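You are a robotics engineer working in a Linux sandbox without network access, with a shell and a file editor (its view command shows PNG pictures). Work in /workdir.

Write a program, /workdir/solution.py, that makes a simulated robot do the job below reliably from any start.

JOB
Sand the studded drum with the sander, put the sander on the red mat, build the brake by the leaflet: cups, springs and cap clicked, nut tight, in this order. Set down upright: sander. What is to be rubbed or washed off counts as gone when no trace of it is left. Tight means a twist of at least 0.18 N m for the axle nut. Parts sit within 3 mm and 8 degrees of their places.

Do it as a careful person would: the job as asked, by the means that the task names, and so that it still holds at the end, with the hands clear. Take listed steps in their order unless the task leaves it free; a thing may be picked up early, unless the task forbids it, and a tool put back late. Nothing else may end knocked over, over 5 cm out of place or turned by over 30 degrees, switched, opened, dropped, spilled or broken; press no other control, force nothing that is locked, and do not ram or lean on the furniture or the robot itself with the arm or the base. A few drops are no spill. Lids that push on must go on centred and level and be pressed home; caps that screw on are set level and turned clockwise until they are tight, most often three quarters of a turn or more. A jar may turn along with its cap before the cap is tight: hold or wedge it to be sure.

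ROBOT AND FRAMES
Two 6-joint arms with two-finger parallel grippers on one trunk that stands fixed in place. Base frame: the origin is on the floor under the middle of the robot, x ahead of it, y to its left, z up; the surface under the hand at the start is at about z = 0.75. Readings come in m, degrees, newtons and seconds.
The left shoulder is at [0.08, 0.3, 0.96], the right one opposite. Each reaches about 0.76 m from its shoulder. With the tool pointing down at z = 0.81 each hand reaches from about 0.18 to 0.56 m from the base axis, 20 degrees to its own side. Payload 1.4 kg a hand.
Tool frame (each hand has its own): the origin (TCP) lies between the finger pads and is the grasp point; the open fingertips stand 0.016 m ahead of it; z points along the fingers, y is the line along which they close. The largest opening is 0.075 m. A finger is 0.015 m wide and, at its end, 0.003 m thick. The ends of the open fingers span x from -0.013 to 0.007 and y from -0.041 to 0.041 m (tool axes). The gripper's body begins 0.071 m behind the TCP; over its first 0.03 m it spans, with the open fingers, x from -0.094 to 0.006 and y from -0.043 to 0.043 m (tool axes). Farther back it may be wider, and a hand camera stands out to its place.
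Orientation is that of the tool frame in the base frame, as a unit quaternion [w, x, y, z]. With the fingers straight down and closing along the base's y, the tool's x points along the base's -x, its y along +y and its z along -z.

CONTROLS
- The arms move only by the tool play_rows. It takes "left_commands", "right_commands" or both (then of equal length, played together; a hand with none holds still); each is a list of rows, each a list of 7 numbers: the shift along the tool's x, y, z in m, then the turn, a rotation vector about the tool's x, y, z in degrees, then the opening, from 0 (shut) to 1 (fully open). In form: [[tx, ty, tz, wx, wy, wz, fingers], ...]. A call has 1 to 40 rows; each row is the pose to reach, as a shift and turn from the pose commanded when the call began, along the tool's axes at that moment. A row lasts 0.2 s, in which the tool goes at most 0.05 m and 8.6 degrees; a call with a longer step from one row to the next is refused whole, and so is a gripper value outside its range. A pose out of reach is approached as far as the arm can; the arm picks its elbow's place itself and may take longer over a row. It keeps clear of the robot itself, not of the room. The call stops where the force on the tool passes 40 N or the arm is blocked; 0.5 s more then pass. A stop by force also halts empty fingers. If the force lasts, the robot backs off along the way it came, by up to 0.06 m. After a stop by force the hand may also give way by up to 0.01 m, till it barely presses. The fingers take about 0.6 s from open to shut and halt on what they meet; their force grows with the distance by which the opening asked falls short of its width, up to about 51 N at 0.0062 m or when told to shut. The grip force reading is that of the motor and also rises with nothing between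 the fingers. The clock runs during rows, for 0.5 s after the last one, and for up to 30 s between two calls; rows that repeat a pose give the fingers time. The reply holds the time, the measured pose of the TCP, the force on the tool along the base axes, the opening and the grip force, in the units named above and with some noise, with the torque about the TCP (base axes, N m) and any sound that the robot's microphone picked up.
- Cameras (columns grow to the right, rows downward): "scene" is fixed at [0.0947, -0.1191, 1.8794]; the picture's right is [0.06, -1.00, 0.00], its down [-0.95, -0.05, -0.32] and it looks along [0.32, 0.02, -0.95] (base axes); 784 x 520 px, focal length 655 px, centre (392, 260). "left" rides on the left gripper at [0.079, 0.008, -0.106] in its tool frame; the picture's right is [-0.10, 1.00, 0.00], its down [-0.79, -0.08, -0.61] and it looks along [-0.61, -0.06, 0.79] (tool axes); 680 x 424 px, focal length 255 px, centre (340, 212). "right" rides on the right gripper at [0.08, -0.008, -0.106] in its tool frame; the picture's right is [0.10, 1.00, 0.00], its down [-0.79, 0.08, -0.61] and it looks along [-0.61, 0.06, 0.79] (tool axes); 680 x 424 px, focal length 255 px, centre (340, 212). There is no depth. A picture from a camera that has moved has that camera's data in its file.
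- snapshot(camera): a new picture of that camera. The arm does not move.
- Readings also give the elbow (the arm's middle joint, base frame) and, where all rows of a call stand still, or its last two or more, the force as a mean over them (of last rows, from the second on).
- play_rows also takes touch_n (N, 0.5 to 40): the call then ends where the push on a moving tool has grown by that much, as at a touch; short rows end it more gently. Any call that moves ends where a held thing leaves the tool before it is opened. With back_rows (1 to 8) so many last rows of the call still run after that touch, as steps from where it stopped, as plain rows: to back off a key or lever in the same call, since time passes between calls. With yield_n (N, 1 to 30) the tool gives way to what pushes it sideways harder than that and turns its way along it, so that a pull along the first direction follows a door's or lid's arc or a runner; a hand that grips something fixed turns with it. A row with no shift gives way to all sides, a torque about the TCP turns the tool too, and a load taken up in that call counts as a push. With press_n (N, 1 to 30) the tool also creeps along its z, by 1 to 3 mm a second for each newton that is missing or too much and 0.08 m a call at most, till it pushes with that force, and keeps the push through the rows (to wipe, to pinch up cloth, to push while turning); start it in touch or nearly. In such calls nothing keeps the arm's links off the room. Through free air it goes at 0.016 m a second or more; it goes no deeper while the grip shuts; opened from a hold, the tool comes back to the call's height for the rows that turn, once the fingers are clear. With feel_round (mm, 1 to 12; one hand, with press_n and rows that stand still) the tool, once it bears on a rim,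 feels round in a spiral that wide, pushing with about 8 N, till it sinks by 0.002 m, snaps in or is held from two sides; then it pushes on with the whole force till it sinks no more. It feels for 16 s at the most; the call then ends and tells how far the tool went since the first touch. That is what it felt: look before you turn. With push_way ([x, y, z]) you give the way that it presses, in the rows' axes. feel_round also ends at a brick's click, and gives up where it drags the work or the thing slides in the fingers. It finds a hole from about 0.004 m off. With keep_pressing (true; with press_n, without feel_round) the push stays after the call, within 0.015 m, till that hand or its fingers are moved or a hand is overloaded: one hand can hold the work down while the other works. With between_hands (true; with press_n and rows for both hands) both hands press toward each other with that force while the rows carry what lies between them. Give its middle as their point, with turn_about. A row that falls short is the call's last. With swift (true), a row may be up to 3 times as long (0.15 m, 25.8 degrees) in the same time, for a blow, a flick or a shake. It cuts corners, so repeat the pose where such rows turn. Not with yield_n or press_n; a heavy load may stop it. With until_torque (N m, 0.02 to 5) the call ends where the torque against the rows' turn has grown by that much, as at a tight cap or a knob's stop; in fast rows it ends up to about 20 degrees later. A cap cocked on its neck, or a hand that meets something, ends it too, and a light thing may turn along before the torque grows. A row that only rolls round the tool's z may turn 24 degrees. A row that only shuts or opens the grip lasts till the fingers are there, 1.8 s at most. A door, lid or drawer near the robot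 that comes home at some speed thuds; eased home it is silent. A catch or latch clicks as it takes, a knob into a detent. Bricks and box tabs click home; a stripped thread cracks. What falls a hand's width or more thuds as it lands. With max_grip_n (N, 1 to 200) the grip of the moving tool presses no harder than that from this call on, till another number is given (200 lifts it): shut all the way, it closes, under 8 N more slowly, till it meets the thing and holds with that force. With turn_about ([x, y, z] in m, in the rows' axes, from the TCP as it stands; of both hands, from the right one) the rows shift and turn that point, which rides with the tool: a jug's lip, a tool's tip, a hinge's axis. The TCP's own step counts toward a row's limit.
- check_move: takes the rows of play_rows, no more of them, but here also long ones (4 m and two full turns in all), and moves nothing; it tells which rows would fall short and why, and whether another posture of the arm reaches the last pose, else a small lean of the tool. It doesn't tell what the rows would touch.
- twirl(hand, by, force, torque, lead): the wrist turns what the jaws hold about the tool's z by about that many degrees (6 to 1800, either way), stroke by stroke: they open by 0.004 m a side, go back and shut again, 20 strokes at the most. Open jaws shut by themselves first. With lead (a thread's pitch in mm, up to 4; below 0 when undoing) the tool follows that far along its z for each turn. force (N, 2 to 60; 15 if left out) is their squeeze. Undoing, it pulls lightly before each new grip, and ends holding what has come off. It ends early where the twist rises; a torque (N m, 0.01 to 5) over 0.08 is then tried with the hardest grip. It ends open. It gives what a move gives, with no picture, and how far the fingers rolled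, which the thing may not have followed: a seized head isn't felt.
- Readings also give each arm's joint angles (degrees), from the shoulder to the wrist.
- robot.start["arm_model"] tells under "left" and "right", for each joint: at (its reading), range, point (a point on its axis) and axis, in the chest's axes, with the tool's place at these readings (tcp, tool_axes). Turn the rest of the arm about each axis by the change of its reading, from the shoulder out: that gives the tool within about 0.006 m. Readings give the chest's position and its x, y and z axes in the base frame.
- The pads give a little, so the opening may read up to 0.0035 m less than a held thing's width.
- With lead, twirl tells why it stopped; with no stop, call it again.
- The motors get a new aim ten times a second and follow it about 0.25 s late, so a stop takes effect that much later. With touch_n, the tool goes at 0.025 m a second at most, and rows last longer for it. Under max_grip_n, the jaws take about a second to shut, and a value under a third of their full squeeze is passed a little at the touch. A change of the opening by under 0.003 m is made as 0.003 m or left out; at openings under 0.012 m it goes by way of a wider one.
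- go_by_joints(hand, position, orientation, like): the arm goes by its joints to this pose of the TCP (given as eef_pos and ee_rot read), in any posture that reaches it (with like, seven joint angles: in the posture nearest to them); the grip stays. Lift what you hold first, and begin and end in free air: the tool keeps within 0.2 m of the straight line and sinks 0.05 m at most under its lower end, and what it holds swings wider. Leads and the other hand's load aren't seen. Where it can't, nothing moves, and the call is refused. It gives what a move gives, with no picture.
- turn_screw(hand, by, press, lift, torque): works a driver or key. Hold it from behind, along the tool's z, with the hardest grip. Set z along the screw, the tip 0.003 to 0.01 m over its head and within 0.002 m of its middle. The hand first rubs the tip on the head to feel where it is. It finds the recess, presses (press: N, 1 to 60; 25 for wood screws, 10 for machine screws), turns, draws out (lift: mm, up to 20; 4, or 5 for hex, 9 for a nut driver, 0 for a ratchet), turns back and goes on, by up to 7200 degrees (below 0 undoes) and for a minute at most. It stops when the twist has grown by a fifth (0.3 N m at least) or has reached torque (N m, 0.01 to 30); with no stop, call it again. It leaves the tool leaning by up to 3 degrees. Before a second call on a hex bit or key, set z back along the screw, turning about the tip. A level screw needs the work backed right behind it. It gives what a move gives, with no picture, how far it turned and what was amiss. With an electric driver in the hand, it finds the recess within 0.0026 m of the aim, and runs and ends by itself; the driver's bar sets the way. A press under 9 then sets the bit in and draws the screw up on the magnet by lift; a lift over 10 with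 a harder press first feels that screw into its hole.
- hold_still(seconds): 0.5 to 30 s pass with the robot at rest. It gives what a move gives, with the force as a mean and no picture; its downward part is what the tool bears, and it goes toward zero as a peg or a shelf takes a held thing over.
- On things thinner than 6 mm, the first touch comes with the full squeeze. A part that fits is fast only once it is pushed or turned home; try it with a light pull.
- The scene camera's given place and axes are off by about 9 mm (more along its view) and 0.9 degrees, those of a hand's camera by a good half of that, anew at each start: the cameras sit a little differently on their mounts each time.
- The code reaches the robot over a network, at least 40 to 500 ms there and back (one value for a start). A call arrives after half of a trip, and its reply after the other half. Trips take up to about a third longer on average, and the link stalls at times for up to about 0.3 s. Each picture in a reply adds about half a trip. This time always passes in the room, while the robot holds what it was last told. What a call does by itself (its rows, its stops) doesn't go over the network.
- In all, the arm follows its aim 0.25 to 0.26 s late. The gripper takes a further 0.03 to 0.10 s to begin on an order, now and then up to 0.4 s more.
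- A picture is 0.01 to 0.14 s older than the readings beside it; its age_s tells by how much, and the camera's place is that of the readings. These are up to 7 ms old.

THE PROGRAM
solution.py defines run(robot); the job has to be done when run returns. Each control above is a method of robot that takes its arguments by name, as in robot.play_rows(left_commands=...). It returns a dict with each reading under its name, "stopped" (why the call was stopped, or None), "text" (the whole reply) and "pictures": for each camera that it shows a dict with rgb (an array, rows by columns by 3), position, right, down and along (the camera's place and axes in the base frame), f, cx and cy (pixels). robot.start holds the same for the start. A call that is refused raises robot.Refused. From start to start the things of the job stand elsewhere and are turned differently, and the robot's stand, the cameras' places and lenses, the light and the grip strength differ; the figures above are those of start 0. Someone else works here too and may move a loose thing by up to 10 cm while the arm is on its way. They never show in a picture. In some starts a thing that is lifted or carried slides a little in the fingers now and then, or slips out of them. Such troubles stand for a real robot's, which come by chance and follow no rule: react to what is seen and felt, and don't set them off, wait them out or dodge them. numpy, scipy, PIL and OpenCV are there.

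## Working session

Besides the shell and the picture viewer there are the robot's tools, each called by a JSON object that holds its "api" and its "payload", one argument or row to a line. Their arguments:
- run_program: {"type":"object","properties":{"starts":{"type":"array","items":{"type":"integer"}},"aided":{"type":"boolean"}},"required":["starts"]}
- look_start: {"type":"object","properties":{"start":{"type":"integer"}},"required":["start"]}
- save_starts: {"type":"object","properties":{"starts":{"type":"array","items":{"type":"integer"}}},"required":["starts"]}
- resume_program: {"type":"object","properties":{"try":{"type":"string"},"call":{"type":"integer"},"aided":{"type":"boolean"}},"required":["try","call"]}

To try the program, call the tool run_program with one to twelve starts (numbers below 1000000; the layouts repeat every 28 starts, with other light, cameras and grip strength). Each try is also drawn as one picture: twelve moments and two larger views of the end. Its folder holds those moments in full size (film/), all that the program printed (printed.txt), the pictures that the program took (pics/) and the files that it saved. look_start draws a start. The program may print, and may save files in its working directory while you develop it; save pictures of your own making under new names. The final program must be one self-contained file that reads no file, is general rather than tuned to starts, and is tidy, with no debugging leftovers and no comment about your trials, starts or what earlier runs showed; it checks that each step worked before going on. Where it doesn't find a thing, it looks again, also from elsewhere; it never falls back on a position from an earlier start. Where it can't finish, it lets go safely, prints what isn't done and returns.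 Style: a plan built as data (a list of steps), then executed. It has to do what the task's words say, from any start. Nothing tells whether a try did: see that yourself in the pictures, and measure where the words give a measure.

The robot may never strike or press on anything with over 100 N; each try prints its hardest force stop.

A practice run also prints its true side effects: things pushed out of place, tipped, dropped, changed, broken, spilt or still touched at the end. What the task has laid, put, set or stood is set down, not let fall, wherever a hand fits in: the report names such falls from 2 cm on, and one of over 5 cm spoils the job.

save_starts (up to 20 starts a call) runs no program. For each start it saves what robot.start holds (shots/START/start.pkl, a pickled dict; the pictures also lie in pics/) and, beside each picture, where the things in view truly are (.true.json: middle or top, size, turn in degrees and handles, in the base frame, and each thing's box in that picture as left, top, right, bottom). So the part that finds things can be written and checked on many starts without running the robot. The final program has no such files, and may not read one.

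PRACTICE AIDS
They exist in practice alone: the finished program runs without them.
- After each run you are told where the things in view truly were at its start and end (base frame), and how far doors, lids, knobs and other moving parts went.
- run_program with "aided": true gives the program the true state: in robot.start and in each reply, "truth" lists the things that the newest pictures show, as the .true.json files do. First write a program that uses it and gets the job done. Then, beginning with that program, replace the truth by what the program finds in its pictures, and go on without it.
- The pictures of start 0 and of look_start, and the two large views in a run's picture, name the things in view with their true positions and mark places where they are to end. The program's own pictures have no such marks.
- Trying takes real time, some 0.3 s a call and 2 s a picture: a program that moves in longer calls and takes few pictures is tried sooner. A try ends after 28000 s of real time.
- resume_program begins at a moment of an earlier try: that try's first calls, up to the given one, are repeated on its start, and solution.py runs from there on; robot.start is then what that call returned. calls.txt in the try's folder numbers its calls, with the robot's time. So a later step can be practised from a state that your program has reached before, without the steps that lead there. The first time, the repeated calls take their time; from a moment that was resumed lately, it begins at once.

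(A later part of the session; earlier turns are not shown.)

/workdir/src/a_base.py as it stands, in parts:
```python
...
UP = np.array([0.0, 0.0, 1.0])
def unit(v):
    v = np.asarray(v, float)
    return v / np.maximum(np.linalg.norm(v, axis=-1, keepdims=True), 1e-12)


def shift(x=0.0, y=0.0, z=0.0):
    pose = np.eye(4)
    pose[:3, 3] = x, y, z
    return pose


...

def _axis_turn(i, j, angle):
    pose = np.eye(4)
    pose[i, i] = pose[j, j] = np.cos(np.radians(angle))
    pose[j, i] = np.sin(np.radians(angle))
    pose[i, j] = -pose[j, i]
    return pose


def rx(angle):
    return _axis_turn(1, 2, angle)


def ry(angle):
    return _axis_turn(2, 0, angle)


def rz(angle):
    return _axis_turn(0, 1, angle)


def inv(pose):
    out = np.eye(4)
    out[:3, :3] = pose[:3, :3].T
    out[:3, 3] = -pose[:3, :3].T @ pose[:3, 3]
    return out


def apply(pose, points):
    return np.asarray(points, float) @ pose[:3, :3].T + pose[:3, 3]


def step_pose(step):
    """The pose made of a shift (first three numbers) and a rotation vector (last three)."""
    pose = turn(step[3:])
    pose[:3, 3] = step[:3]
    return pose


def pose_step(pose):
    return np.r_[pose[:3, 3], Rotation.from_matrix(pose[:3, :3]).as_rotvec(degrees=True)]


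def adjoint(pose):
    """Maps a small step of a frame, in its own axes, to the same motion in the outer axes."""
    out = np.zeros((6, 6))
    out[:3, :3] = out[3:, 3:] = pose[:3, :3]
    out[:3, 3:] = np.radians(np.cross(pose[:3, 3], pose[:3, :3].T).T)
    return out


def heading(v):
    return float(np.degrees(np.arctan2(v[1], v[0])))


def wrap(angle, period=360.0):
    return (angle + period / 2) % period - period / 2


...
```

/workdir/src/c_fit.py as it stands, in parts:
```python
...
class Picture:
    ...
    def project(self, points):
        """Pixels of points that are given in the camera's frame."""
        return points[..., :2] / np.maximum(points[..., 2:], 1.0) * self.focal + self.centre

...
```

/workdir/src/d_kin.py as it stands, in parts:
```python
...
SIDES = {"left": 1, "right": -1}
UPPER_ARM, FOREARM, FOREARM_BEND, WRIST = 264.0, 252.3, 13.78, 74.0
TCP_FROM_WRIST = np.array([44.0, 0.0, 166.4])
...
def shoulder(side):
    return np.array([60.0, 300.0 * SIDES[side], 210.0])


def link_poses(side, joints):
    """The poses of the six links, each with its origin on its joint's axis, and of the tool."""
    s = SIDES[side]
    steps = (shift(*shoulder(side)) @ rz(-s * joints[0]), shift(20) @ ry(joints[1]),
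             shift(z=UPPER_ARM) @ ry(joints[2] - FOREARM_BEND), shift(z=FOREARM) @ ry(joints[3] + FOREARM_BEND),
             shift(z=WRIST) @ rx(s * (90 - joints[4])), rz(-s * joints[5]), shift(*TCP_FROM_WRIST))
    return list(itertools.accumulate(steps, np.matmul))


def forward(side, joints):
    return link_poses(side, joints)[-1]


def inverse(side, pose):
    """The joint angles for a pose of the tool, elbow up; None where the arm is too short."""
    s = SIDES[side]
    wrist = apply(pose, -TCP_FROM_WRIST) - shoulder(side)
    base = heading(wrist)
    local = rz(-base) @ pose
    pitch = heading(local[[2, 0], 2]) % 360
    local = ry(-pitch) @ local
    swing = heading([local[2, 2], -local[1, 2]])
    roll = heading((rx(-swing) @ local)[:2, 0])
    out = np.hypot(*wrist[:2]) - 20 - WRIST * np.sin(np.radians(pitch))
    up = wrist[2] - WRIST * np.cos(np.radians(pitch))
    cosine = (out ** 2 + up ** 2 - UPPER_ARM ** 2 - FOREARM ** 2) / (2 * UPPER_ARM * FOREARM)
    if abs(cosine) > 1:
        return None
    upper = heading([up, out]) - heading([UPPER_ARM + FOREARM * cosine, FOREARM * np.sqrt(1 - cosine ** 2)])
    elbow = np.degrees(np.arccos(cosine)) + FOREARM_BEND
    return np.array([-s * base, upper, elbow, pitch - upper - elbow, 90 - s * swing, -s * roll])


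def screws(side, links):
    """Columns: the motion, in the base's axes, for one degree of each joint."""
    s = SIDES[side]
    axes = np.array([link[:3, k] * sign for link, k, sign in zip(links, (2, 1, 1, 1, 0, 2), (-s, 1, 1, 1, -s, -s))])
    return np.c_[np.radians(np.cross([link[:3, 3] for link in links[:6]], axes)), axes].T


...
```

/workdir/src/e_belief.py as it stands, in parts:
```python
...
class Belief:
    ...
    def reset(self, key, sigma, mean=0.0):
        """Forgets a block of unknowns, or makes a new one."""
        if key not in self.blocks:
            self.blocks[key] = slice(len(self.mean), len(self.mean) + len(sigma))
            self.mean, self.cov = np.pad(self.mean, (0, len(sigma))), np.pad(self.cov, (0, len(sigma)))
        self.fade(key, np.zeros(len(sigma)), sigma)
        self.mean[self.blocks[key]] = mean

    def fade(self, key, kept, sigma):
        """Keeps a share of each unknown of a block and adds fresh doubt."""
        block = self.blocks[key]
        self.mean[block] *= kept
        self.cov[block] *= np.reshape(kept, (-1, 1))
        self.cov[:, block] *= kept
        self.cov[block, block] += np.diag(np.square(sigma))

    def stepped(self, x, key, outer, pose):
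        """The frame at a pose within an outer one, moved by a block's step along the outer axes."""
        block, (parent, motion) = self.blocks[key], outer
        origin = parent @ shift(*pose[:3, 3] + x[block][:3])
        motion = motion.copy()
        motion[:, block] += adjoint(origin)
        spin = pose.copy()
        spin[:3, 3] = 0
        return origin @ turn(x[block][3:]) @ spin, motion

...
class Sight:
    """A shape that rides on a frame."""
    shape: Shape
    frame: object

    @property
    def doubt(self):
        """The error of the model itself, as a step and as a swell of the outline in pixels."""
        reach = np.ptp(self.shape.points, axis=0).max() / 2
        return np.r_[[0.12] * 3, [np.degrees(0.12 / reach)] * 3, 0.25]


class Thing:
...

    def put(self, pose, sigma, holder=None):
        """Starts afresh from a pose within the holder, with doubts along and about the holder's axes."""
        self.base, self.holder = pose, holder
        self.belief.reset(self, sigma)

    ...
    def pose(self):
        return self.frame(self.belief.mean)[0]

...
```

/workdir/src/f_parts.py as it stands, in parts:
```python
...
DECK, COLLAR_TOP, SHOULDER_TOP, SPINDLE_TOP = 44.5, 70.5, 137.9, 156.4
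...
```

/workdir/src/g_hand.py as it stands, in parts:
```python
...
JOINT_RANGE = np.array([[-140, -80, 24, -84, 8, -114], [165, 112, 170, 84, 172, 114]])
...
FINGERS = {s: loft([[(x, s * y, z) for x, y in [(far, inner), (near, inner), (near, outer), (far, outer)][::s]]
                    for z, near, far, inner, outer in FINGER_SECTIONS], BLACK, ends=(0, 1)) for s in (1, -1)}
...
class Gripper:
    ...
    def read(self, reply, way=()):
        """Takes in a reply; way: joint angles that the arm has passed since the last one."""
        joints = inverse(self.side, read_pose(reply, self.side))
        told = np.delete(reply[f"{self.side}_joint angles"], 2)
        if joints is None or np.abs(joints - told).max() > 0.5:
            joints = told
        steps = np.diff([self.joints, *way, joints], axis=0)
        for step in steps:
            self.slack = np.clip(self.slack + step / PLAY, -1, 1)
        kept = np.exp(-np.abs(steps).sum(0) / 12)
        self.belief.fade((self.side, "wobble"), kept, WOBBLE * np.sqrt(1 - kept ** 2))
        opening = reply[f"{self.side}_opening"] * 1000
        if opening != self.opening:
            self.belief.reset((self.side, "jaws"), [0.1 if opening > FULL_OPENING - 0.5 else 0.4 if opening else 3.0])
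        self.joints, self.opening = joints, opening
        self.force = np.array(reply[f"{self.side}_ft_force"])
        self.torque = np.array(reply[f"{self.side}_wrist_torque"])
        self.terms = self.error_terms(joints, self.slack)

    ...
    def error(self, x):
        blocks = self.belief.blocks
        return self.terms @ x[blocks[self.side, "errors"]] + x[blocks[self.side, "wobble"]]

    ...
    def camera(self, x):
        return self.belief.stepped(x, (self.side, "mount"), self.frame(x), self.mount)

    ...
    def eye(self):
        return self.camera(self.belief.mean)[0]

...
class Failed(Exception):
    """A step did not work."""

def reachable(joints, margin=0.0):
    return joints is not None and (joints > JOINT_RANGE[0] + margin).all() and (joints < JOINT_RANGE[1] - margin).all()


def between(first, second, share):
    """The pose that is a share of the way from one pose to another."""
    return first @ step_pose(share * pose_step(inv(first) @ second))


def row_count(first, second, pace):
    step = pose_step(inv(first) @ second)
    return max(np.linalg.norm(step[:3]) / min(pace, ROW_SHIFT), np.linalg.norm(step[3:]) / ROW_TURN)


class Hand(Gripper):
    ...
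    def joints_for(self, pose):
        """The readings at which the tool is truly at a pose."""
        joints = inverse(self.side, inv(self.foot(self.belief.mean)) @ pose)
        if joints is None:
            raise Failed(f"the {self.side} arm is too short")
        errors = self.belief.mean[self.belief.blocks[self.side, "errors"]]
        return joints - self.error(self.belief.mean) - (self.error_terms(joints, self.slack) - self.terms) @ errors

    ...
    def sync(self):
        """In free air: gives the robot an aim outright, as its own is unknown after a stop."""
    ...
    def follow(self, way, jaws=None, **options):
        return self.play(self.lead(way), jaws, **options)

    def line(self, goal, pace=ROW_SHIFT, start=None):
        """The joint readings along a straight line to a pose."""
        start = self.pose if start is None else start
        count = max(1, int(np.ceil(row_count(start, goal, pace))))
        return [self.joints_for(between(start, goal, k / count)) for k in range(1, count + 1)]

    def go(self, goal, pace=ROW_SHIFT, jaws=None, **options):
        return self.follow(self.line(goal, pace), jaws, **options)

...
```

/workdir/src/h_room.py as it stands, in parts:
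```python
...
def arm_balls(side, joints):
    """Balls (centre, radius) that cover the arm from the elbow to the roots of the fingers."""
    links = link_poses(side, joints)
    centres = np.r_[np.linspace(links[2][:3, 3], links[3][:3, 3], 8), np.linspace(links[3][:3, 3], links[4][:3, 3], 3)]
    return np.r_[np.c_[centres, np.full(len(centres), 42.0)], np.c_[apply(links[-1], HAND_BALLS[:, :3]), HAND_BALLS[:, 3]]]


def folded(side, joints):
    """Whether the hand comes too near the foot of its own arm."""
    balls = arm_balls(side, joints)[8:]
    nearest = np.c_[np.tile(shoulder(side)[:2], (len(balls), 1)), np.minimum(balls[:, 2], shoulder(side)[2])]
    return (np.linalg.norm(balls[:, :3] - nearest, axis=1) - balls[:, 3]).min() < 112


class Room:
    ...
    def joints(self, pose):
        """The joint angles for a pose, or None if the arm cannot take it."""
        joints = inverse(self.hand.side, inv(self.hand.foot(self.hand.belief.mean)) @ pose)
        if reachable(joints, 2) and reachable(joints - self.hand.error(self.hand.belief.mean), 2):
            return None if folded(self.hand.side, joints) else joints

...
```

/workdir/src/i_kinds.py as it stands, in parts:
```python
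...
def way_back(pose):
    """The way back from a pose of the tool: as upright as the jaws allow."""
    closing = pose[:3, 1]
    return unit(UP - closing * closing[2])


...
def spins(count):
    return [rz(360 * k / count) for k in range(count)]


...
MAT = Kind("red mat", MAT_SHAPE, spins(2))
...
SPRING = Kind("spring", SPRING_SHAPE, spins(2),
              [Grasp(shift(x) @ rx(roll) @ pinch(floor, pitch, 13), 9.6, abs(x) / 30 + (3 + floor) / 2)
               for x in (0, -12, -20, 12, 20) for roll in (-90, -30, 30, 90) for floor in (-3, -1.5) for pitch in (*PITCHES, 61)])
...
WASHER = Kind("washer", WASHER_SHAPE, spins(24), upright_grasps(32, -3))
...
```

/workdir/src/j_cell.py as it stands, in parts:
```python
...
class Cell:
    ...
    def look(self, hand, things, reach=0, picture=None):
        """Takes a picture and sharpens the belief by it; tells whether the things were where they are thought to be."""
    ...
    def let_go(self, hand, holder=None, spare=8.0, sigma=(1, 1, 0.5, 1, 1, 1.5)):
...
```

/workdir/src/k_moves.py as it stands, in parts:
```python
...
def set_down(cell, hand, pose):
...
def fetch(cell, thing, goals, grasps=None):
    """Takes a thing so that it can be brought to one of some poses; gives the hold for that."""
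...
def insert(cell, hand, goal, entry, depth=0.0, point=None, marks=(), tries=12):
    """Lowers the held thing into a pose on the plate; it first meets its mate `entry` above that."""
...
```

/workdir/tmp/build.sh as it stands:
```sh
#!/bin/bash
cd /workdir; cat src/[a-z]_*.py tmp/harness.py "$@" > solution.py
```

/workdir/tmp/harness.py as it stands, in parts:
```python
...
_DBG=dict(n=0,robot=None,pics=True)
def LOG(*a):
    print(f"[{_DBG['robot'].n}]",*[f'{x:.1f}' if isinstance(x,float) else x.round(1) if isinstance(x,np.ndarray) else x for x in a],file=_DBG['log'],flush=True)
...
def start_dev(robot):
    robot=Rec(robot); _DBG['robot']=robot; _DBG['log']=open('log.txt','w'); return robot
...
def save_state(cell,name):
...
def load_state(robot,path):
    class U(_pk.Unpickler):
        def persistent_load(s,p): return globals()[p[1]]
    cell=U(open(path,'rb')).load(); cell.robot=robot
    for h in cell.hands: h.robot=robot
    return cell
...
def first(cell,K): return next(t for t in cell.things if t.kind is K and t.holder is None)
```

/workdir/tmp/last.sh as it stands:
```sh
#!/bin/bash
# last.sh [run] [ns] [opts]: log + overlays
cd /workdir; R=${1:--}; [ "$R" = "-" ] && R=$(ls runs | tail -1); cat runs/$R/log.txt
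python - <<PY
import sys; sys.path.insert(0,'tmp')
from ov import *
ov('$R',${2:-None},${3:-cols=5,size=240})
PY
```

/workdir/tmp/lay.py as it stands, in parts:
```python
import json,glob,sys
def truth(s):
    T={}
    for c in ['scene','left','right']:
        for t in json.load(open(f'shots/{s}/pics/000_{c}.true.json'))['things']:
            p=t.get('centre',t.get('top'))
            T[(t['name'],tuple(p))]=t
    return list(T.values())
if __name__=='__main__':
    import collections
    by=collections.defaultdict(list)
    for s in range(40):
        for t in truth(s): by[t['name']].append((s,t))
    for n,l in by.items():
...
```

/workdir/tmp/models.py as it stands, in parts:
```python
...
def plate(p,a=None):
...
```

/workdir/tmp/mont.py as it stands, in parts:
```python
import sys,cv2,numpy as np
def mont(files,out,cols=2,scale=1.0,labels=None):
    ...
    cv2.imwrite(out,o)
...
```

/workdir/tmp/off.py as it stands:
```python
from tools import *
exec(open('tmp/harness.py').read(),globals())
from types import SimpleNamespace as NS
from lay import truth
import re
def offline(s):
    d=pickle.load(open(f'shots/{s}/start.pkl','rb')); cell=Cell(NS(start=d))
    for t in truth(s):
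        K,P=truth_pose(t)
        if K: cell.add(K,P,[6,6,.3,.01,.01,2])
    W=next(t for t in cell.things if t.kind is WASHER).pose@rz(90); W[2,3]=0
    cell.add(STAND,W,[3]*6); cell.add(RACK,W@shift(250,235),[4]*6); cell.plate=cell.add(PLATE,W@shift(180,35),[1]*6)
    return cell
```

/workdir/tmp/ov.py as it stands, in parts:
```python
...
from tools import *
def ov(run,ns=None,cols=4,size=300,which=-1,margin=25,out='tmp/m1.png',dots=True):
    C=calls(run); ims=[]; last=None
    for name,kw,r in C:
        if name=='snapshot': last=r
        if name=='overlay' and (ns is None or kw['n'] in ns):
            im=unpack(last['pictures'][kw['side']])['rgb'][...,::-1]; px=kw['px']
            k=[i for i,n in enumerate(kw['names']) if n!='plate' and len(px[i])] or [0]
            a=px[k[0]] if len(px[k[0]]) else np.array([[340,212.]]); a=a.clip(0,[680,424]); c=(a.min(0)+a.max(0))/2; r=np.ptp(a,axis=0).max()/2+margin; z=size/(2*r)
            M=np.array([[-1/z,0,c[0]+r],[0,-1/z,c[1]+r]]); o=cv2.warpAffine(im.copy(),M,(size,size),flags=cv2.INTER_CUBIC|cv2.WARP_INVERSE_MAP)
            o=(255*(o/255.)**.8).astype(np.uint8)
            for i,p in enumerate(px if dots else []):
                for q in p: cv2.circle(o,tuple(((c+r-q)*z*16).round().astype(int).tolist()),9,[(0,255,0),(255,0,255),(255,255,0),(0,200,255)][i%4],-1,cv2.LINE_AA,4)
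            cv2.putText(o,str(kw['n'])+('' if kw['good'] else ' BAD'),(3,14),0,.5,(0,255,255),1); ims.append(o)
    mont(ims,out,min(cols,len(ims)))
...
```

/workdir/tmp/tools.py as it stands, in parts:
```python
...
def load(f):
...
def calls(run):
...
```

View /workdir/runs/021_start24/film.png

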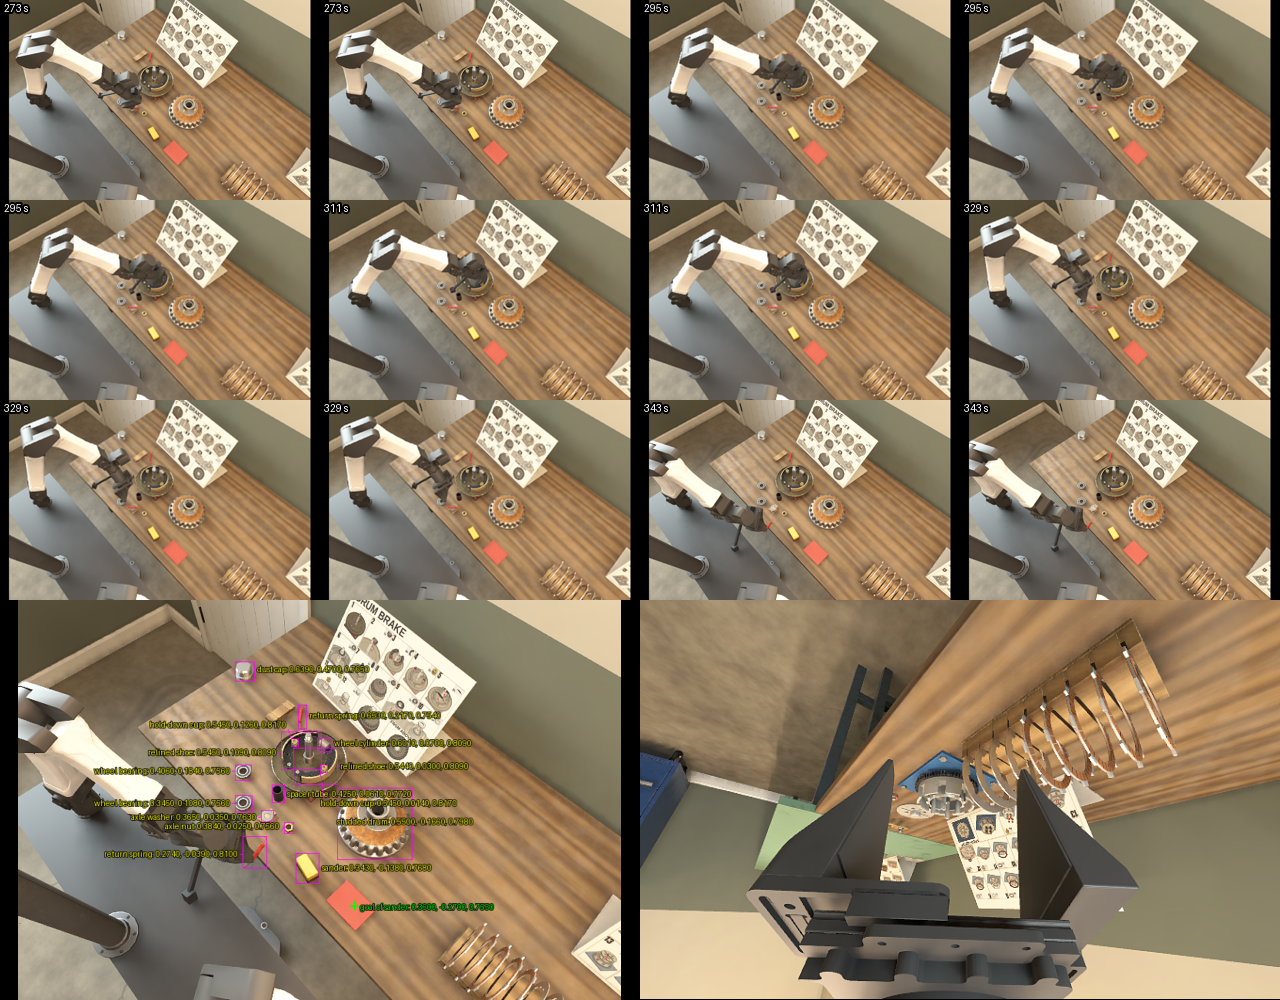

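```bash
cd /workdir && python - <<'EOF'
import sys; sys.path.insert(0,'tmp')
from tools import *
ok=[]
for run in ('010_start2','011_start0','012_start17','012_start24','012_start7','021_start24','013_start24','013_start7','016_start24','015_start7'):
  for name,kw,r in calls(run):
    if name in('play_rows','go_by_joints') and isinstance(r,dict):
        side='left' if 'left_commands' in kw or kw.get('hand')=='left' else 'right'
        q=np.delete(r[side+'_joint angles'],2); B=arm_balls(side,q)
        d=np.linalg.norm(np.maximum(B[:,[0,2]]-[185,140],0),axis=1)-B[:,3]; k=d.argmin()
        if "robot's body" in r['text']:
            print(run,side,q,'gap',d[k].round(),B[k].round(),k,folded(side,q))
        else: ok.append((d[k].round(),B[k].round().tolist()))
print(sorted(ok)[:12])
EOF
cat > tmp/run8.py <<'EOF'
def push_home(cell,h,th,goal,F=(6,12,17,22,27)):
    q=h.joints.copy(); P=cell.plate
    for f in F:
        h.push=-f*UP; tr=h.follow([q,q])
        LOG(f,tr,h.force,apply(inv(P.pose@goal)@th.pose,[0,0,0]))
        if h.reply.get('heard') or tr: break
    h.push=np.zeros(3); h.follow([h.joints]*2)
def run(robot):
    robot=start_dev(robot); _DBG['n']=225; cell=load_state(robot,'/workdir/runs/021_start24/state_225.pkl')
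    P=cell.plate; Z=DECK+14.7; h=cell.hands[0]; h.sync()
    sp=min((t for t in cell.things if t.kind is SPRING),key=lambda t:t.pose[0,3]); W=first(cell,WASHER)
    goals=[W.pose@r@shift(0,0,3+4.8) for r in spins(24)]
    f=fetch(cell,sp,goals); LOG(pose_step(f.grasp.pose),f.index)
    set_down(cell,f.hand,goals[f.index]); sp.put(sp.pose,[2,2,.5,3,3,2]); cell.look(f.hand,[sp,W],12)
    goals=[shift(-37,0,Z+7.8)@rz(a) for a in (90,-90)]
    f=fetch(cell,sp,[P.pose@g for g in goals]); h=f.hand; goal=goals[f.index]
    LOG(pose_step(f.grasp.pose),h.joints); save_state(cell,'spring held')
    cell.belief.fade(sp,np.ones(6),[1,.3,1,3,3,2])
    insert(cell,h,goal,7)
    save_state(cell,'spring in')
    push_home(cell,h,sp,goal)
    cell.look(h,[P,sp])
    cell.let_go(h,P,5); h.go(shift(*way_back(h.pose)*40)@h.pose,12); cell.look(h,[P,sp]); LOG('end',pose_step(inv(P.pose@goal)@sp.pose))
    save_state(cell,'spring')
EOF
tmp/build.sh tmp/run8.py
```

```text
010_start2 right [ 22.2  21.4 136.1  25.2  90.1   0.1] gap -24.0 [ 185. -258.  130.   24.] 60 True
010_start2 right [ 22.2  21.4 136.1  25.2  90.1   0.1] gap -24.0 [ 185. -258.  130.   24.] 60 True
010_start2 right [ 22.9 -24.8 165.4   5.4  90.9   1.2] gap -24.0 [ 133. -276.  120.   24.] 60 True
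010_start2 right [ 24.5 -32.4 158.5  20.4  92.    2.4] gap -5.0 [ 125. -258.  159.   24.] 61 True
010_start2 right [ 24.8 -24.5 165.3   5.3  92.2   2.7] gap -24.0 [ 132. -271.  120.   24.] 60 True
010_start2 right [ 25.1 -32.3 159.1  19.7  92.3   2.9] gap -7.0 [ 124. -257.  157.   24.] 61 True
010_start2 right [ 25.1 -32.3 159.1  19.7  92.3   2.9] gap -7.0 [ 124. -257.  157.   24.] 61 True
010_start2 right [ 25.1 -32.3 159.   19.7  92.3   2.9] gap -7.0 [ 124. -256.  157.   24.] 61 True
010_start2 right [ 25.1 -32.3 159.   19.7  92.3   2.9] gap -7.0 [ 124. -256.  157.   24.] 61 True
010_start2 right [ 24.9 -32.5 159.   19.8  92.3   3.3] gap -7.0 [ 124. -256.  157.   24.] 61 True
010_start2 right [ 25.  -32.5 159.   19.8  92.3   3.3] gap -7.0 [ 124. -256.  157.   24.] 61 True
010_start2 right [ 25.  -24.8 165.3   5.4  92.4   3.5] gap -24.0 [ 131. -270.  121.   24.] 60 True
010_start2 right [ 25.  -24.8 165.3   5.5  92.4   3.5] gap -24.0 [ 131. -270.  121.   24.] 60 True
010_start2 right [ 25.  -32.5 159.1  19.9  92.4   3.4] gap -7.0 [ 123. -256.  157.   24.] 61 True
010_start2 right [ 25.  -32.5 159.1  19.8  92.3   3.4] gap -7.0 [ 123. -256.  157.   24.] 61 True
012_start17 left [ 38.1  15.3 133.   35.3 123.   56.5] gap -24.0 [174. 130. 112.  24.] 60 False
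012_start24 left [ 32.3   1.6 158.3 -21.3  87.6   7.2] gap -24.0 [179. 194.  86.  24.] 60 False
012_start7 left [ 44.1  11.2 139.2  13.8 117.7  22.5] gap -24.0 [168. 161. 111.  24.] 60 False
012_start7 left [ 31.3   1.2 146.6  10.8 125.1  27.9] gap -24.0 [184. 211. 117.  24.] 61 False
021_start24 left [ 65.1  14.6 136.3  -4.1 112.   83.8] gap -24.0 [117. -57. 133.  24.] 60 False
[(np.float64(-24.0), [128.0, -272.0, 136.0, 24.0]), (np.float64(-24.0), [128.0, -271.0, 135.0, 24.0]), (np.float64(-24.0), [130.0, -270.0, 138.0, 24.0]), (np.float64(-24.0), [131.0, -272.0, 129.0, 24.0]), (np.float64(-24.0), [131.0, -271.0, 120.0, 24.0]), (np.float64(-24.0), [131.0, -269.0, 128.0, 24.0]), (np.float64(-24.0), [133.0, -272.0, 138.0, 24.0]), (np.float64(-24.0), [137.0, -275.0, 130.0, 24.0]), (np.float64(-24.0), [179.0, -243.0, 130.0, 24.0]), (np.float64(-24.0), [179.0, -242.0, 138.0, 24.0]), (np.float64(-24.0), [180.0, -242.0, 133.0, 24.0]), (np.float64(-24.0), [180.0, 193.0, 117.0, 24.0])]
```

{"api": "resume_program", "payload": {
  "try": "runs/021_start24",
  "call": 225,
  "aided": true
}}

```text
start 24: the program crashed; ended at 392 s after 41 calls; force stops 0; side effects: br spring1 on the floor; picture: runs/022_start24/film.png
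truly, at the start (base frame, m): sander middle [0.343, -0.138, 0.768], turned -103.0 degrees; studded drum middle [0.55, -0.166, 0.798], turned 51.0 degrees; red mat top [0.36, -0.27, 0.755], turned -90.0 degrees; wheel cylinder middle [0.366, 0.378, 0.763], turned 72.0 degrees; relined shoe middle [0.484, 0.415, 0.764], turned 77.0 degrees; wheel bearing middle [0.345, 0.108, 0.756], turned -36.0 degrees; relined shoe middle [0.422, 0.275, 0.764], turned -97.0 degrees; wheel bearing middle [0.406, 0.184, 0.756], turned 49.0 degrees; spacer tube middle [0.425, 0.061, 0.772], turned -174.0 degrees; axle washer middle [0.365, 0.035, 0.763], turned -90.0 degrees; hold-down cup middle [0.533, 0.488, 0.756], turned -8.0 degrees; hold-down cup middle [0.375, 0.44, 0.756], turned -128.0 degrees; return spring middle [0.653, 0.217, 0.754], turned -140.0 degrees; return spring middle [0.625, 0.376, 0.754], turned -17.0 degrees; axle nut middle [0.384, -0.025, 0.756], turned -144.0 degrees; dust cap middle [0.639, 0.47, 0.765], turned 4.0 degrees
truly, at the end (base frame, m): sander middle [0.343, -0.138, 0.768], turned -103.0 degrees; studded drum middle [0.55, -0.166, 0.798], turned 51.0 degrees; red mat top [0.36, -0.27, 0.755], turned -90.0 degrees; wheel cylinder middle [0.601, 0.07, 0.809], turned -89.0 degrees; relined shoe middle [0.545, 0.109, 0.809], turned 90.0 degrees; wheel bearing middle [0.345, 0.108, 0.756], turned -36.0 degrees; relined shoe middle [0.545, 0.03, 0.809], turned -90.0 degrees; wheel bearing middle [0.406, 0.184, 0.756], turned 49.0 degrees; spacer tube middle [0.425, 0.061, 0.772], turned -174.0 degrees; axle washer middle [0.366, 0.033, 0.763], turned -90.0 degrees; hold-down cup middle [0.545, 0.014, 0.818], turned -42.0 degrees; hold-down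 cup middle [0.545, 0.126, 0.817], turned 120.0 degrees; return spring middle [0.653, 0.217, 0.754], turned -140.0 degrees; axle nut middle [0.384, -0.025, 0.756], turned -144.0 degrees; dust cap middle [0.639, 0.47, 0.765], turned 4.0 degrees; cork-lined disc middle [0.455, -0.56, 0.819], turned 0.0 degrees
Traceback (most recent call last):
  File "solution.py", line 1459, in run
    f=fetch(cell,sp,[P.pose@g for g in goals]); h=f.hand; goal=goals[f.index]
  File "solution.py", line 1312, in fetch
    cell.take(thing, take)
    ~~~~~~~~~^^^^^^^^^^^^^
  File "solution.py", line 1206, in take
    raise Failed(f"the {thing.kind.name} is not where it was")
<run_path>.Failed: the spring is not where it was
```

```bash
cd /workdir && tmp/last.sh - None cols=5,size=240
```

```text
[1] fetch spring 45 60 3.3 1.6
[3] look l spring:0.75/143 f0.74 s1.4 
[3]    T ('return', [365, 40, 17], -44.0, 60)
[5] look l spring:0.80/133 f0.79 s1.9 
[5]    T ('return', [365, 40, 17], -44.0, 60)
[12] took spring left off [ 1.  -0.3 -0.5  0.   0.1  0.1] opening 8.5 [ 1.3 -0.2  0.8]
[14] look l spring:0.81/85 f0.80 s1.9 
[14]    T ('return', [365, 38, 53], -44.0, 60)
[14] [-27.5   7.4  12.8 -11.9 140.8 -37.7] 3
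[17] down [-1.6 -0.5 -0.5  0.2  0.4  0.1] [-0.2  1.4  3.5]
[21] look l spring:0.82/129 washer:0.75/54 f0.76 s1.9 
[21]    T ('axle w', [366, 33, 13], -90.0, 0) ('return', [364, 36, 15], -44.0, 0)
[21] fetch spring 23 64 inf 0.4
[23] look l spring:0.76/142 f0.64 s1.7 
[23]    T ('return', [364, 36, 15], -44.0, 0)
[25] look l spring:0.77/133 f0.64 s1.6 
[25]    T ('return', [364, 36, 15], -44.0, 0)
[29] took spring left off [ 1.1 -0.9  0.2  0.1 -0.  -0.1] opening 8.3 [ 0.2 -0.3  0.6]
[31] look l spring:0.79/77 f0.80 s2.4 
[31]    T ('return', [367, 37, 50], -46.0, 1)
[34] down [ -8.1  -0.  -10.1   0.    2.    0.4] [ 0.7  0.9 -0.8]
[36] HEARD thud
[38] look l spring:0.09/95 f0.83 s2.3 BAD
[38]    T
[39] fetch spring 160 64 0.8 0.4
[41] look l spring:0.00/153 f0.72 s0.8 BAD
[41]    T
```

```bash
cd /workdir && cat > tmp/a.py <<'EOF'
from off import *
ims=[]; pts=[]
for s in range(28):
    cell=offline(s); P=cell.plate.pose
    pts+=[apply(inv(P)@t.pose,t.kind.middle)[:2] for t in cell.things if t.kind not in(MAT,)]
    if s in (0,2,3,17,20,22,4,25):
        p=load(f'shots/{s}/pics/000_scene.png'); g=np.stack(np.meshgrid(np.arange(750,-900,-3.),np.arange(420,-400,-3.)),-1)[...,::-1]
        X=apply(inv(p.told)@P@shift(z=0),np.concatenate([g,0*g[...,:1]],-1)); im=cv2.remap(p.rgb[...,::-1].copy(),*np.moveaxis(p.project(X).astype(np.float32),-1,0),1)
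        for x in range(-300,401,100): cv2.line(im,(0,(420-x)//3),(549,(420-x)//3),(0,255,0) if x else (0,255,255),1)
        for y in range(-800,701,100): cv2.line(im,((750-y)//3,0),((750-y)//3,280),(0,255,0) if y else (0,255,255),1)
        cv2.putText(im,str(s),(3,14),0,.5,(255,255,255),2); ims.append(im)
mont(ims,'tmp/m1.png',2); pts=np.array(pts); print(pts.min(0),pts.max(0))
EOF
python tmp/a.py
```

```text
[-245. -393.] [277. 433.]
```

View /workdir/tmp/m1.png

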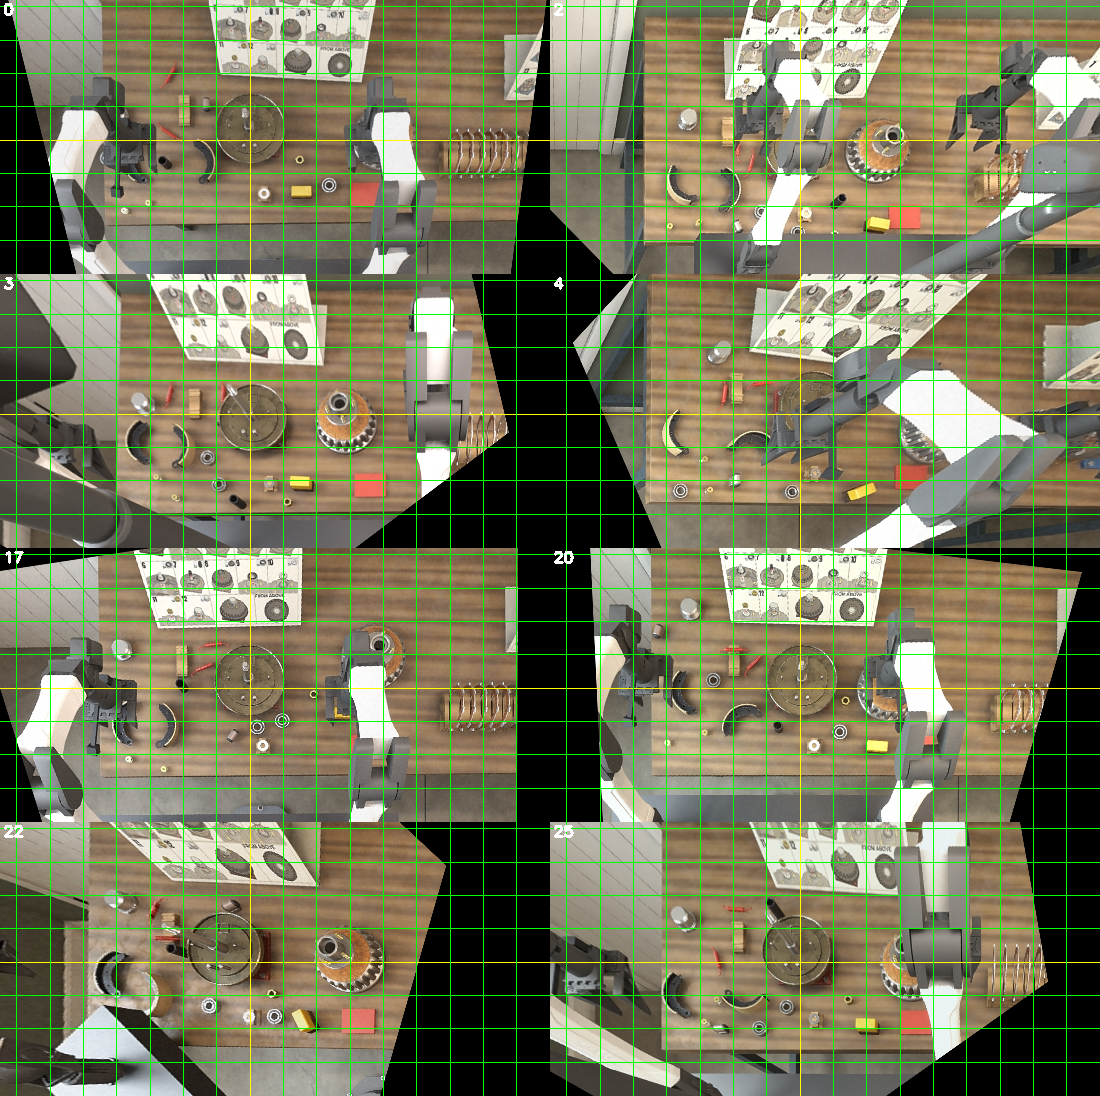

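```bash
cd /workdir && python - <<'EOF'
s=open('src/a_base.py').read()
a=s.index('def _axis_turn'); b=s.index('def rx')
s=s[:a]+'''def _axis_turn(i, j, angle):
    angle = np.radians(angle)
    pose = np.zeros(angle.shape + (4, 4)) + np.eye(4)
    pose[..., i, i] = pose[..., j, j] = np.cos(angle)
    pose[..., j, i] = np.sin(angle)
    pose[..., i, j] = -pose[..., j, i]
    return pose


'''+s[b:]
s=s.replace('''def apply(pose, points):
    return np.asarray(points, float) @ pose[:3, :3].T + pose[:3, 3]
''','''def apply(pose, points):
    """Points moved by a pose, or one list of points by each of many poses."""
    place = pose[:3, 3] if pose.ndim == 2 else pose[..., None, :3, 3]
    return np.asarray(points, float) @ np.swapaxes(pose[..., :3, :3], -1, -2) + place
''')
s=s.replace('''def wrap(angle''','''def angle_of(x, y):
    return np.degrees(np.arctan2(y, x))


def wrap(angle''')
s=s.replace('''def heading(v):
    return float(np.degrees(np.arctan2(v[1], v[0])))


def angle_of(x, y):
    return np.degrees(np.arctan2(y, x))
''','''def angle_of(x, y):
    return np.degrees(np.arctan2(y, x))


def heading(v):
    return float(angle_of(v[0], v[1]))
''')
open('src/a_base.py','w').write(s)

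s=open('src/d_kin.py').read()
s=s.replace('''    s = SIDES[side]
    steps = (shift''','''    s, joints = SIDES[side], np.moveaxis(joints, -1, 0)
    steps = (shift''')
a=s.index('def inverse'); b=s.index('def screws')
s=s[:a]+'''def inverse(side, pose):
    """The joint angles for one or many poses of the tool, elbow up; NaN where the arm is too short."""
    s = SIDES[side]
    x, y, z = np.moveaxis(pose[..., :3, 3] - pose[..., :3, :3] @ TCP_FROM_WRIST - shoulder(side), -1, 0)
    base = angle_of(x, y)
    local = rz(-base) @ pose
    pitch = angle_of(local[..., 2, 2], local[..., 0, 2]) % 360
    local = ry(-pitch) @ local
    swing = angle_of(local[..., 2, 2], -local[..., 1, 2])
    local = rx(-swing) @ local
    roll = angle_of(local[..., 0, 0], local[..., 1, 0])
    out = np.hypot(x, y) - 20 - WRIST * np.sin(np.radians(pitch))
    up = z - WRIST * np.cos(np.radians(pitch))
    cosine = (out ** 2 + up ** 2 - UPPER_ARM ** 2 - FOREARM ** 2) / (2 * UPPER_ARM * FOREARM)
    bend = np.arccos(np.where(np.abs(cosine) <= 1, cosine, np.nan))
    upper = angle_of(up, out) - angle_of(UPPER_ARM + FOREARM * cosine, FOREARM * np.sin(bend))
    elbow = np.degrees(bend) + FOREARM_BEND
    return np.stack([-s * base, upper, elbow, pitch - upper - elbow, 90 - s * swing, -s * roll], -1)


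'''+s[b:]
open('src/d_kin.py','w').write(s)

s=open('src/g_hand.py').read()
s=s.replace("if joints is None or np.abs(joints - told).max() > 0.5:","if not np.abs(joints - told).max() < 0.5:")
s=s.replace("        if joints is None:\n            raise Failed(f\"the {self.side} arm is too short\")","        if np.isnan(joints).any():\n            raise Failed(f\"the {self.side} arm is too short\")")
a=s.index('def reachable'); b=s.index('def between')
s=s[:a]+s[b:]
open('src/g_hand.py','w').write(s)

s=open('src/e_belief.py').read()
a=s.index('    def stepped'); b=s.index('    def fit')
s=s[:a]+'''    def stepped(self, x, key, outer, pose, pivot):
        """The frame at a pose within an outer one, moved by a block's step along and about a pivot's axes."""
        block, (parent, motion) = self.blocks[key], outer
        motion = motion.copy()
        motion[:, block] += adjoint(parent @ pivot @ shift(*x[block][:3]))
        return parent @ pivot @ step_pose(x[block]) @ inv(pivot) @ pose, motion

'''+s[b:]
a=s.index('    def put(self, pose'); b=s.index('    @property\n    def pose')
s=s[:a]+'''    def put(self, pose, sigma, holder=None, pivot=None):
        """Starts afresh from a pose within the holder, with doubts along and about a pivot's axes."""
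        self.base, self.holder = pose, holder
        self.pivot = shift(*apply(pose, self.kind.middle)) if pivot is None else pivot
        self.belief.reset(self, sigma)

    def loosen(self, sigma):
        self.belief.fade(self, np.ones(6), sigma)

    def frame(self, x):
        outer = self.holder.frame(x) if self.holder else (np.eye(4), np.zeros((6, len(x))))
        return self.belief.stepped(x, self, outer, self.base, self.pivot)

'''+s[b:]
open('src/e_belief.py','w').write(s)
s=open('src/g_hand.py').read()
s=s.replace('self.frame(x), self.mount)','self.frame(x), self.mount, shift(*self.mount[:3, 3]))')
open('src/g_hand.py','w').write(s)
EOF
cat > src/h_room.py <<'EOF'
# ---------------------------------------------------------------------------------------------
# Room: what stands in the arms' way, and ways round it.
# ---------------------------------------------------------------------------------------------


def cloud(faces, spacing=3.0):
    """Points all over some triangles."""
    counts = np.ceil(np.linalg.norm(faces - np.roll(faces, 1, 1), axis=2).max(1) / spacing + 1e-6).astype(int)
    points = []
    for n in np.unique(counts):
        shares = np.array([(i, j, n - i - j) for i in range(n + 1) for j in range(n + 1 - i)]) / n
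        points.append((shares @ faces[counts == n]).reshape(-1, 3))
    points = np.concatenate(points)
    return points[np.unique(np.round(points / spacing * 1.2).astype(int), axis=0, return_index=True)[1]]


FINGER_CLOUDS = {s: np.r_[cloud(shape.faces[shape.faces[..., 2].min(1) > -4], 2.2), cloud(shape.faces, 7)]
                 for s, shape in FINGERS.items()}
FINGER_CORNERS = np.unique(FINGERS[1].faces.reshape(-1, 3), axis=0)
HAND_BALLS = np.array([(x, y, -86, 15) for x in np.linspace(-81, -7, 6) for y in np.linspace(-30, 30, 5)]
                      + [(x, y, -62, 9) for x in np.linspace(-72, -3, 6) for y in (-25, 25)]
                      + [(-44, y, z, 38) for y, z in ((-12, -115), (12, -115), (0, -140), (0, -166))]
                      + [(x, 0, -114, 14) for x in (10, 30, 50)] + [(84, y, -112, 24) for y in (-8, 8)], float)
ARM_RADIUS = 42.0
PLATFORM = np.array([168.0, 132.0])   # x of the front edge and z of the top of the robot's own stand


def finger_points(opening):
    return np.concatenate([points + [0, s * opening / 2, 0] for s, points in FINGER_CLOUDS.items()])


def finger_height(poses, opening):
    """How high the fingers' lowest point is over the bench."""
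    up = poses[..., 2, :3].copy()
    up[..., 1] = -np.abs(up[..., 1])
    return (up @ FINGER_CORNERS.T).min(-1) + up[..., 1] * opening / 2 + poses[..., 2, 3]


def way_back(pose):
    """The way back from a pose of the tool: as upright as the jaws allow."""
    closing = pose[..., :3, 1]
    return unit(UP - closing * closing[..., 2:])


def backed(pose, distance):
    moved = pose.copy()
    moved[..., :3, 3] += way_back(pose) * distance
    return moved


def strain(joints):
    """The cost of a posture: near the arm's full stretch, near a joint's end, or far twisted."""
    room = np.minimum(joints - JOINT_RANGE[0], JOINT_RANGE[1] - joints)
    ends = (np.clip(1 - room / [20, 20, 35, 20, 20, 15], 0, 1) ** 2).sum(-1) * 3
    return np.nan_to_num(ends + np.abs(joints[..., 4] - 90) / 90 + np.abs(joints[..., 5]) / 150, nan=np.inf, posinf=np.inf)


class Room:
    """The obstacles for one hand, as points; load: points of what it holds, in the tool's frame."""

    def __init__(self, hand, points, load=np.zeros((0, 3))):
        self.side, self.load = hand.side, load
        self.unfoot, self.error = inv(hand.foot(hand.belief.mean)), hand.error(hand.belief.mean)
        self.tree = cKDTree(points, balanced_tree=False, compact_nodes=True)

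    def gap(self, points, radii=0.0, far=20.0):
        bound = far + np.max(radii)
        distances = self.tree.query(points, eps=0.05, distance_upper_bound=bound)[0]
        return (distances.clip(0, bound) - radii).min(-1, initial=far)

    def joints(self, poses):
        """The joint angles for poses; NaN where the arm cannot take them or the hand meets the robot or the bench."""
        joints = inverse(self.side, self.unfoot @ poses)
        both = np.stack([joints, joints - self.error])
        fits = np.asarray(((both > JOINT_RANGE[0] + 2) & (both < JOINT_RANGE[1] - 2)).all((0, -1)))
        centres, radii = apply(poses[fits], HAND_BALLS[:, :3]), HAND_BALLS[:, 3]
        stand = np.linalg.norm(np.maximum(centres[..., ::2] - PLATFORM, 0), axis=-1)
        foot = np.linalg.norm(np.maximum(centres - shoulder(self.side), [-np.inf, -np.inf, 0]), axis=-1) - 108
        fits[fits] = (np.minimum.reduce([stand, foot, centres[..., 2] + 8]) - radii).min(-1) > 3
        return np.where(fits[..., None], joints, np.nan)

    def arm_gap(self, poses, joints):
        elbow, wrist, swing = (link[..., :3, 3] for link in link_poses(self.side, joints)[2:5])
        centres = np.concatenate([np.linspace(elbow, wrist, 8), np.linspace(wrist, swing, 3)[1:]])
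        return np.minimum(self.gap(np.moveaxis(centres, 0, -2), ARM_RADIUS),
                          self.gap(apply(poses, HAND_BALLS[:, :3]), HAND_BALLS[:, 3]))

    def free(self, poses, opening):
        """The least free space round the arm, the fingers and the load, for each of some poses."""
        joints = self.joints(poses)
        points = apply(poses, np.r_[finger_points(opening)[::3], self.load])
        gaps = np.minimum.reduce([self.arm_gap(poses, np.nan_to_num(joints)), self.gap(points), points[..., 2].min(-1)])
        return np.where(np.isnan(joints).any(-1), -100.0, gaps)

    def bounds(self, poses, opening):
        """What speaks against the tool's being at poses, as far as the arm and the bench go."""
        height = finger_height(poses, opening)
        costs, open_ones = np.full(height.shape, np.inf), (height > -0.6) & (poses[..., 2, 2] < -0.1)
        costs[open_ones] = strain(self.joints(poses[open_ones])) + np.clip(1 - height[open_ones] / 1.5, 0, None) / 2
        open_ones = costs < np.inf
        costs[open_ones] += np.where(np.isnan(self.joints(backed(poses[open_ones], 25))).any(-1), np.inf, 0)
        return costs

    def crowding(self, pose, opening):
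        """What speaks against a pose, and the way to it, for the things around."""
        arm = self.arm_gap(pose, self.joints(pose))
        if arm < 3:
            return np.inf
        fingers = self.gap(apply(np.stack([pose, backed(pose, 10)]), finger_points(opening)), far=6).min()
        return np.inf if fingers < 1.4 else 2 * max(1 - arm / 15, 0) + 2 * max(1 - fingers / 5, 0)

    def raised(self, pose, height):
        """The pose at no less than a height, drawn in or out as far as the arm needs."""
        outward = unit((pose[:3, 3] - shoulder(self.side)) * [1, 1, 0])
        poses = np.array([shift(*UP * max(height - pose[2, 3], 0) - back * outward) @ pose
                          for back in (0, 15, -15, 30, -30, 50, -50, 75, -75, 100, 140)] + [pose])
        return poses[np.isnan(self.joints(poses)).any(1).argmin()]

    def stretch(self, first, second):
        """Poses between two, evenly spread in the joints."""
        ends = inverse(self.side, self.unfoot @ np.stack([first, second]))
        if np.isnan(ends).any():
            return second[None]
        count = int(max(row_count(first, second, 20), np.abs(ends[1] - ends[0]).max() / 5)) + 1
        return inv(self.unfoot) @ forward(self.side, np.linspace(*ends, count + 1)[1:])

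    def way(self, start, goal, opening, margin=18.0):
        """Poses that lead to a goal, as low as the room allows; None if there is no way."""
        ends = np.stack([start, goal])
        spaces = self.free(ends, opening)
        if spaces[1] < -5:
            return None
        for height in [None, *np.arange(ends[:, 2, 3].min() + 25, 380, 25)]:
            stops = [start, goal] if height is None else [start, self.raised(start, height), self.raised(goal, height), goal]
            poses = np.concatenate([self.stretch(*pair) for pair in itertools.pairwise(stops)])
            distances = np.linalg.norm(poses[:, None, :3, 3] - ends[:, :3, 3], axis=2)
            needed = np.where(spaces > -100, spaces - 3 + 0.25 * distances, np.where(distances < 30, -100, margin))
            if (self.free(poses, opening) >= needed.min(1).clip(None, margin)).all():
                return poses
        return None

EOF
grep -n "folded\|arm_balls\|reachable" src/[a-z]_*.py tmp/harness.py
```

```text
(no output)
```

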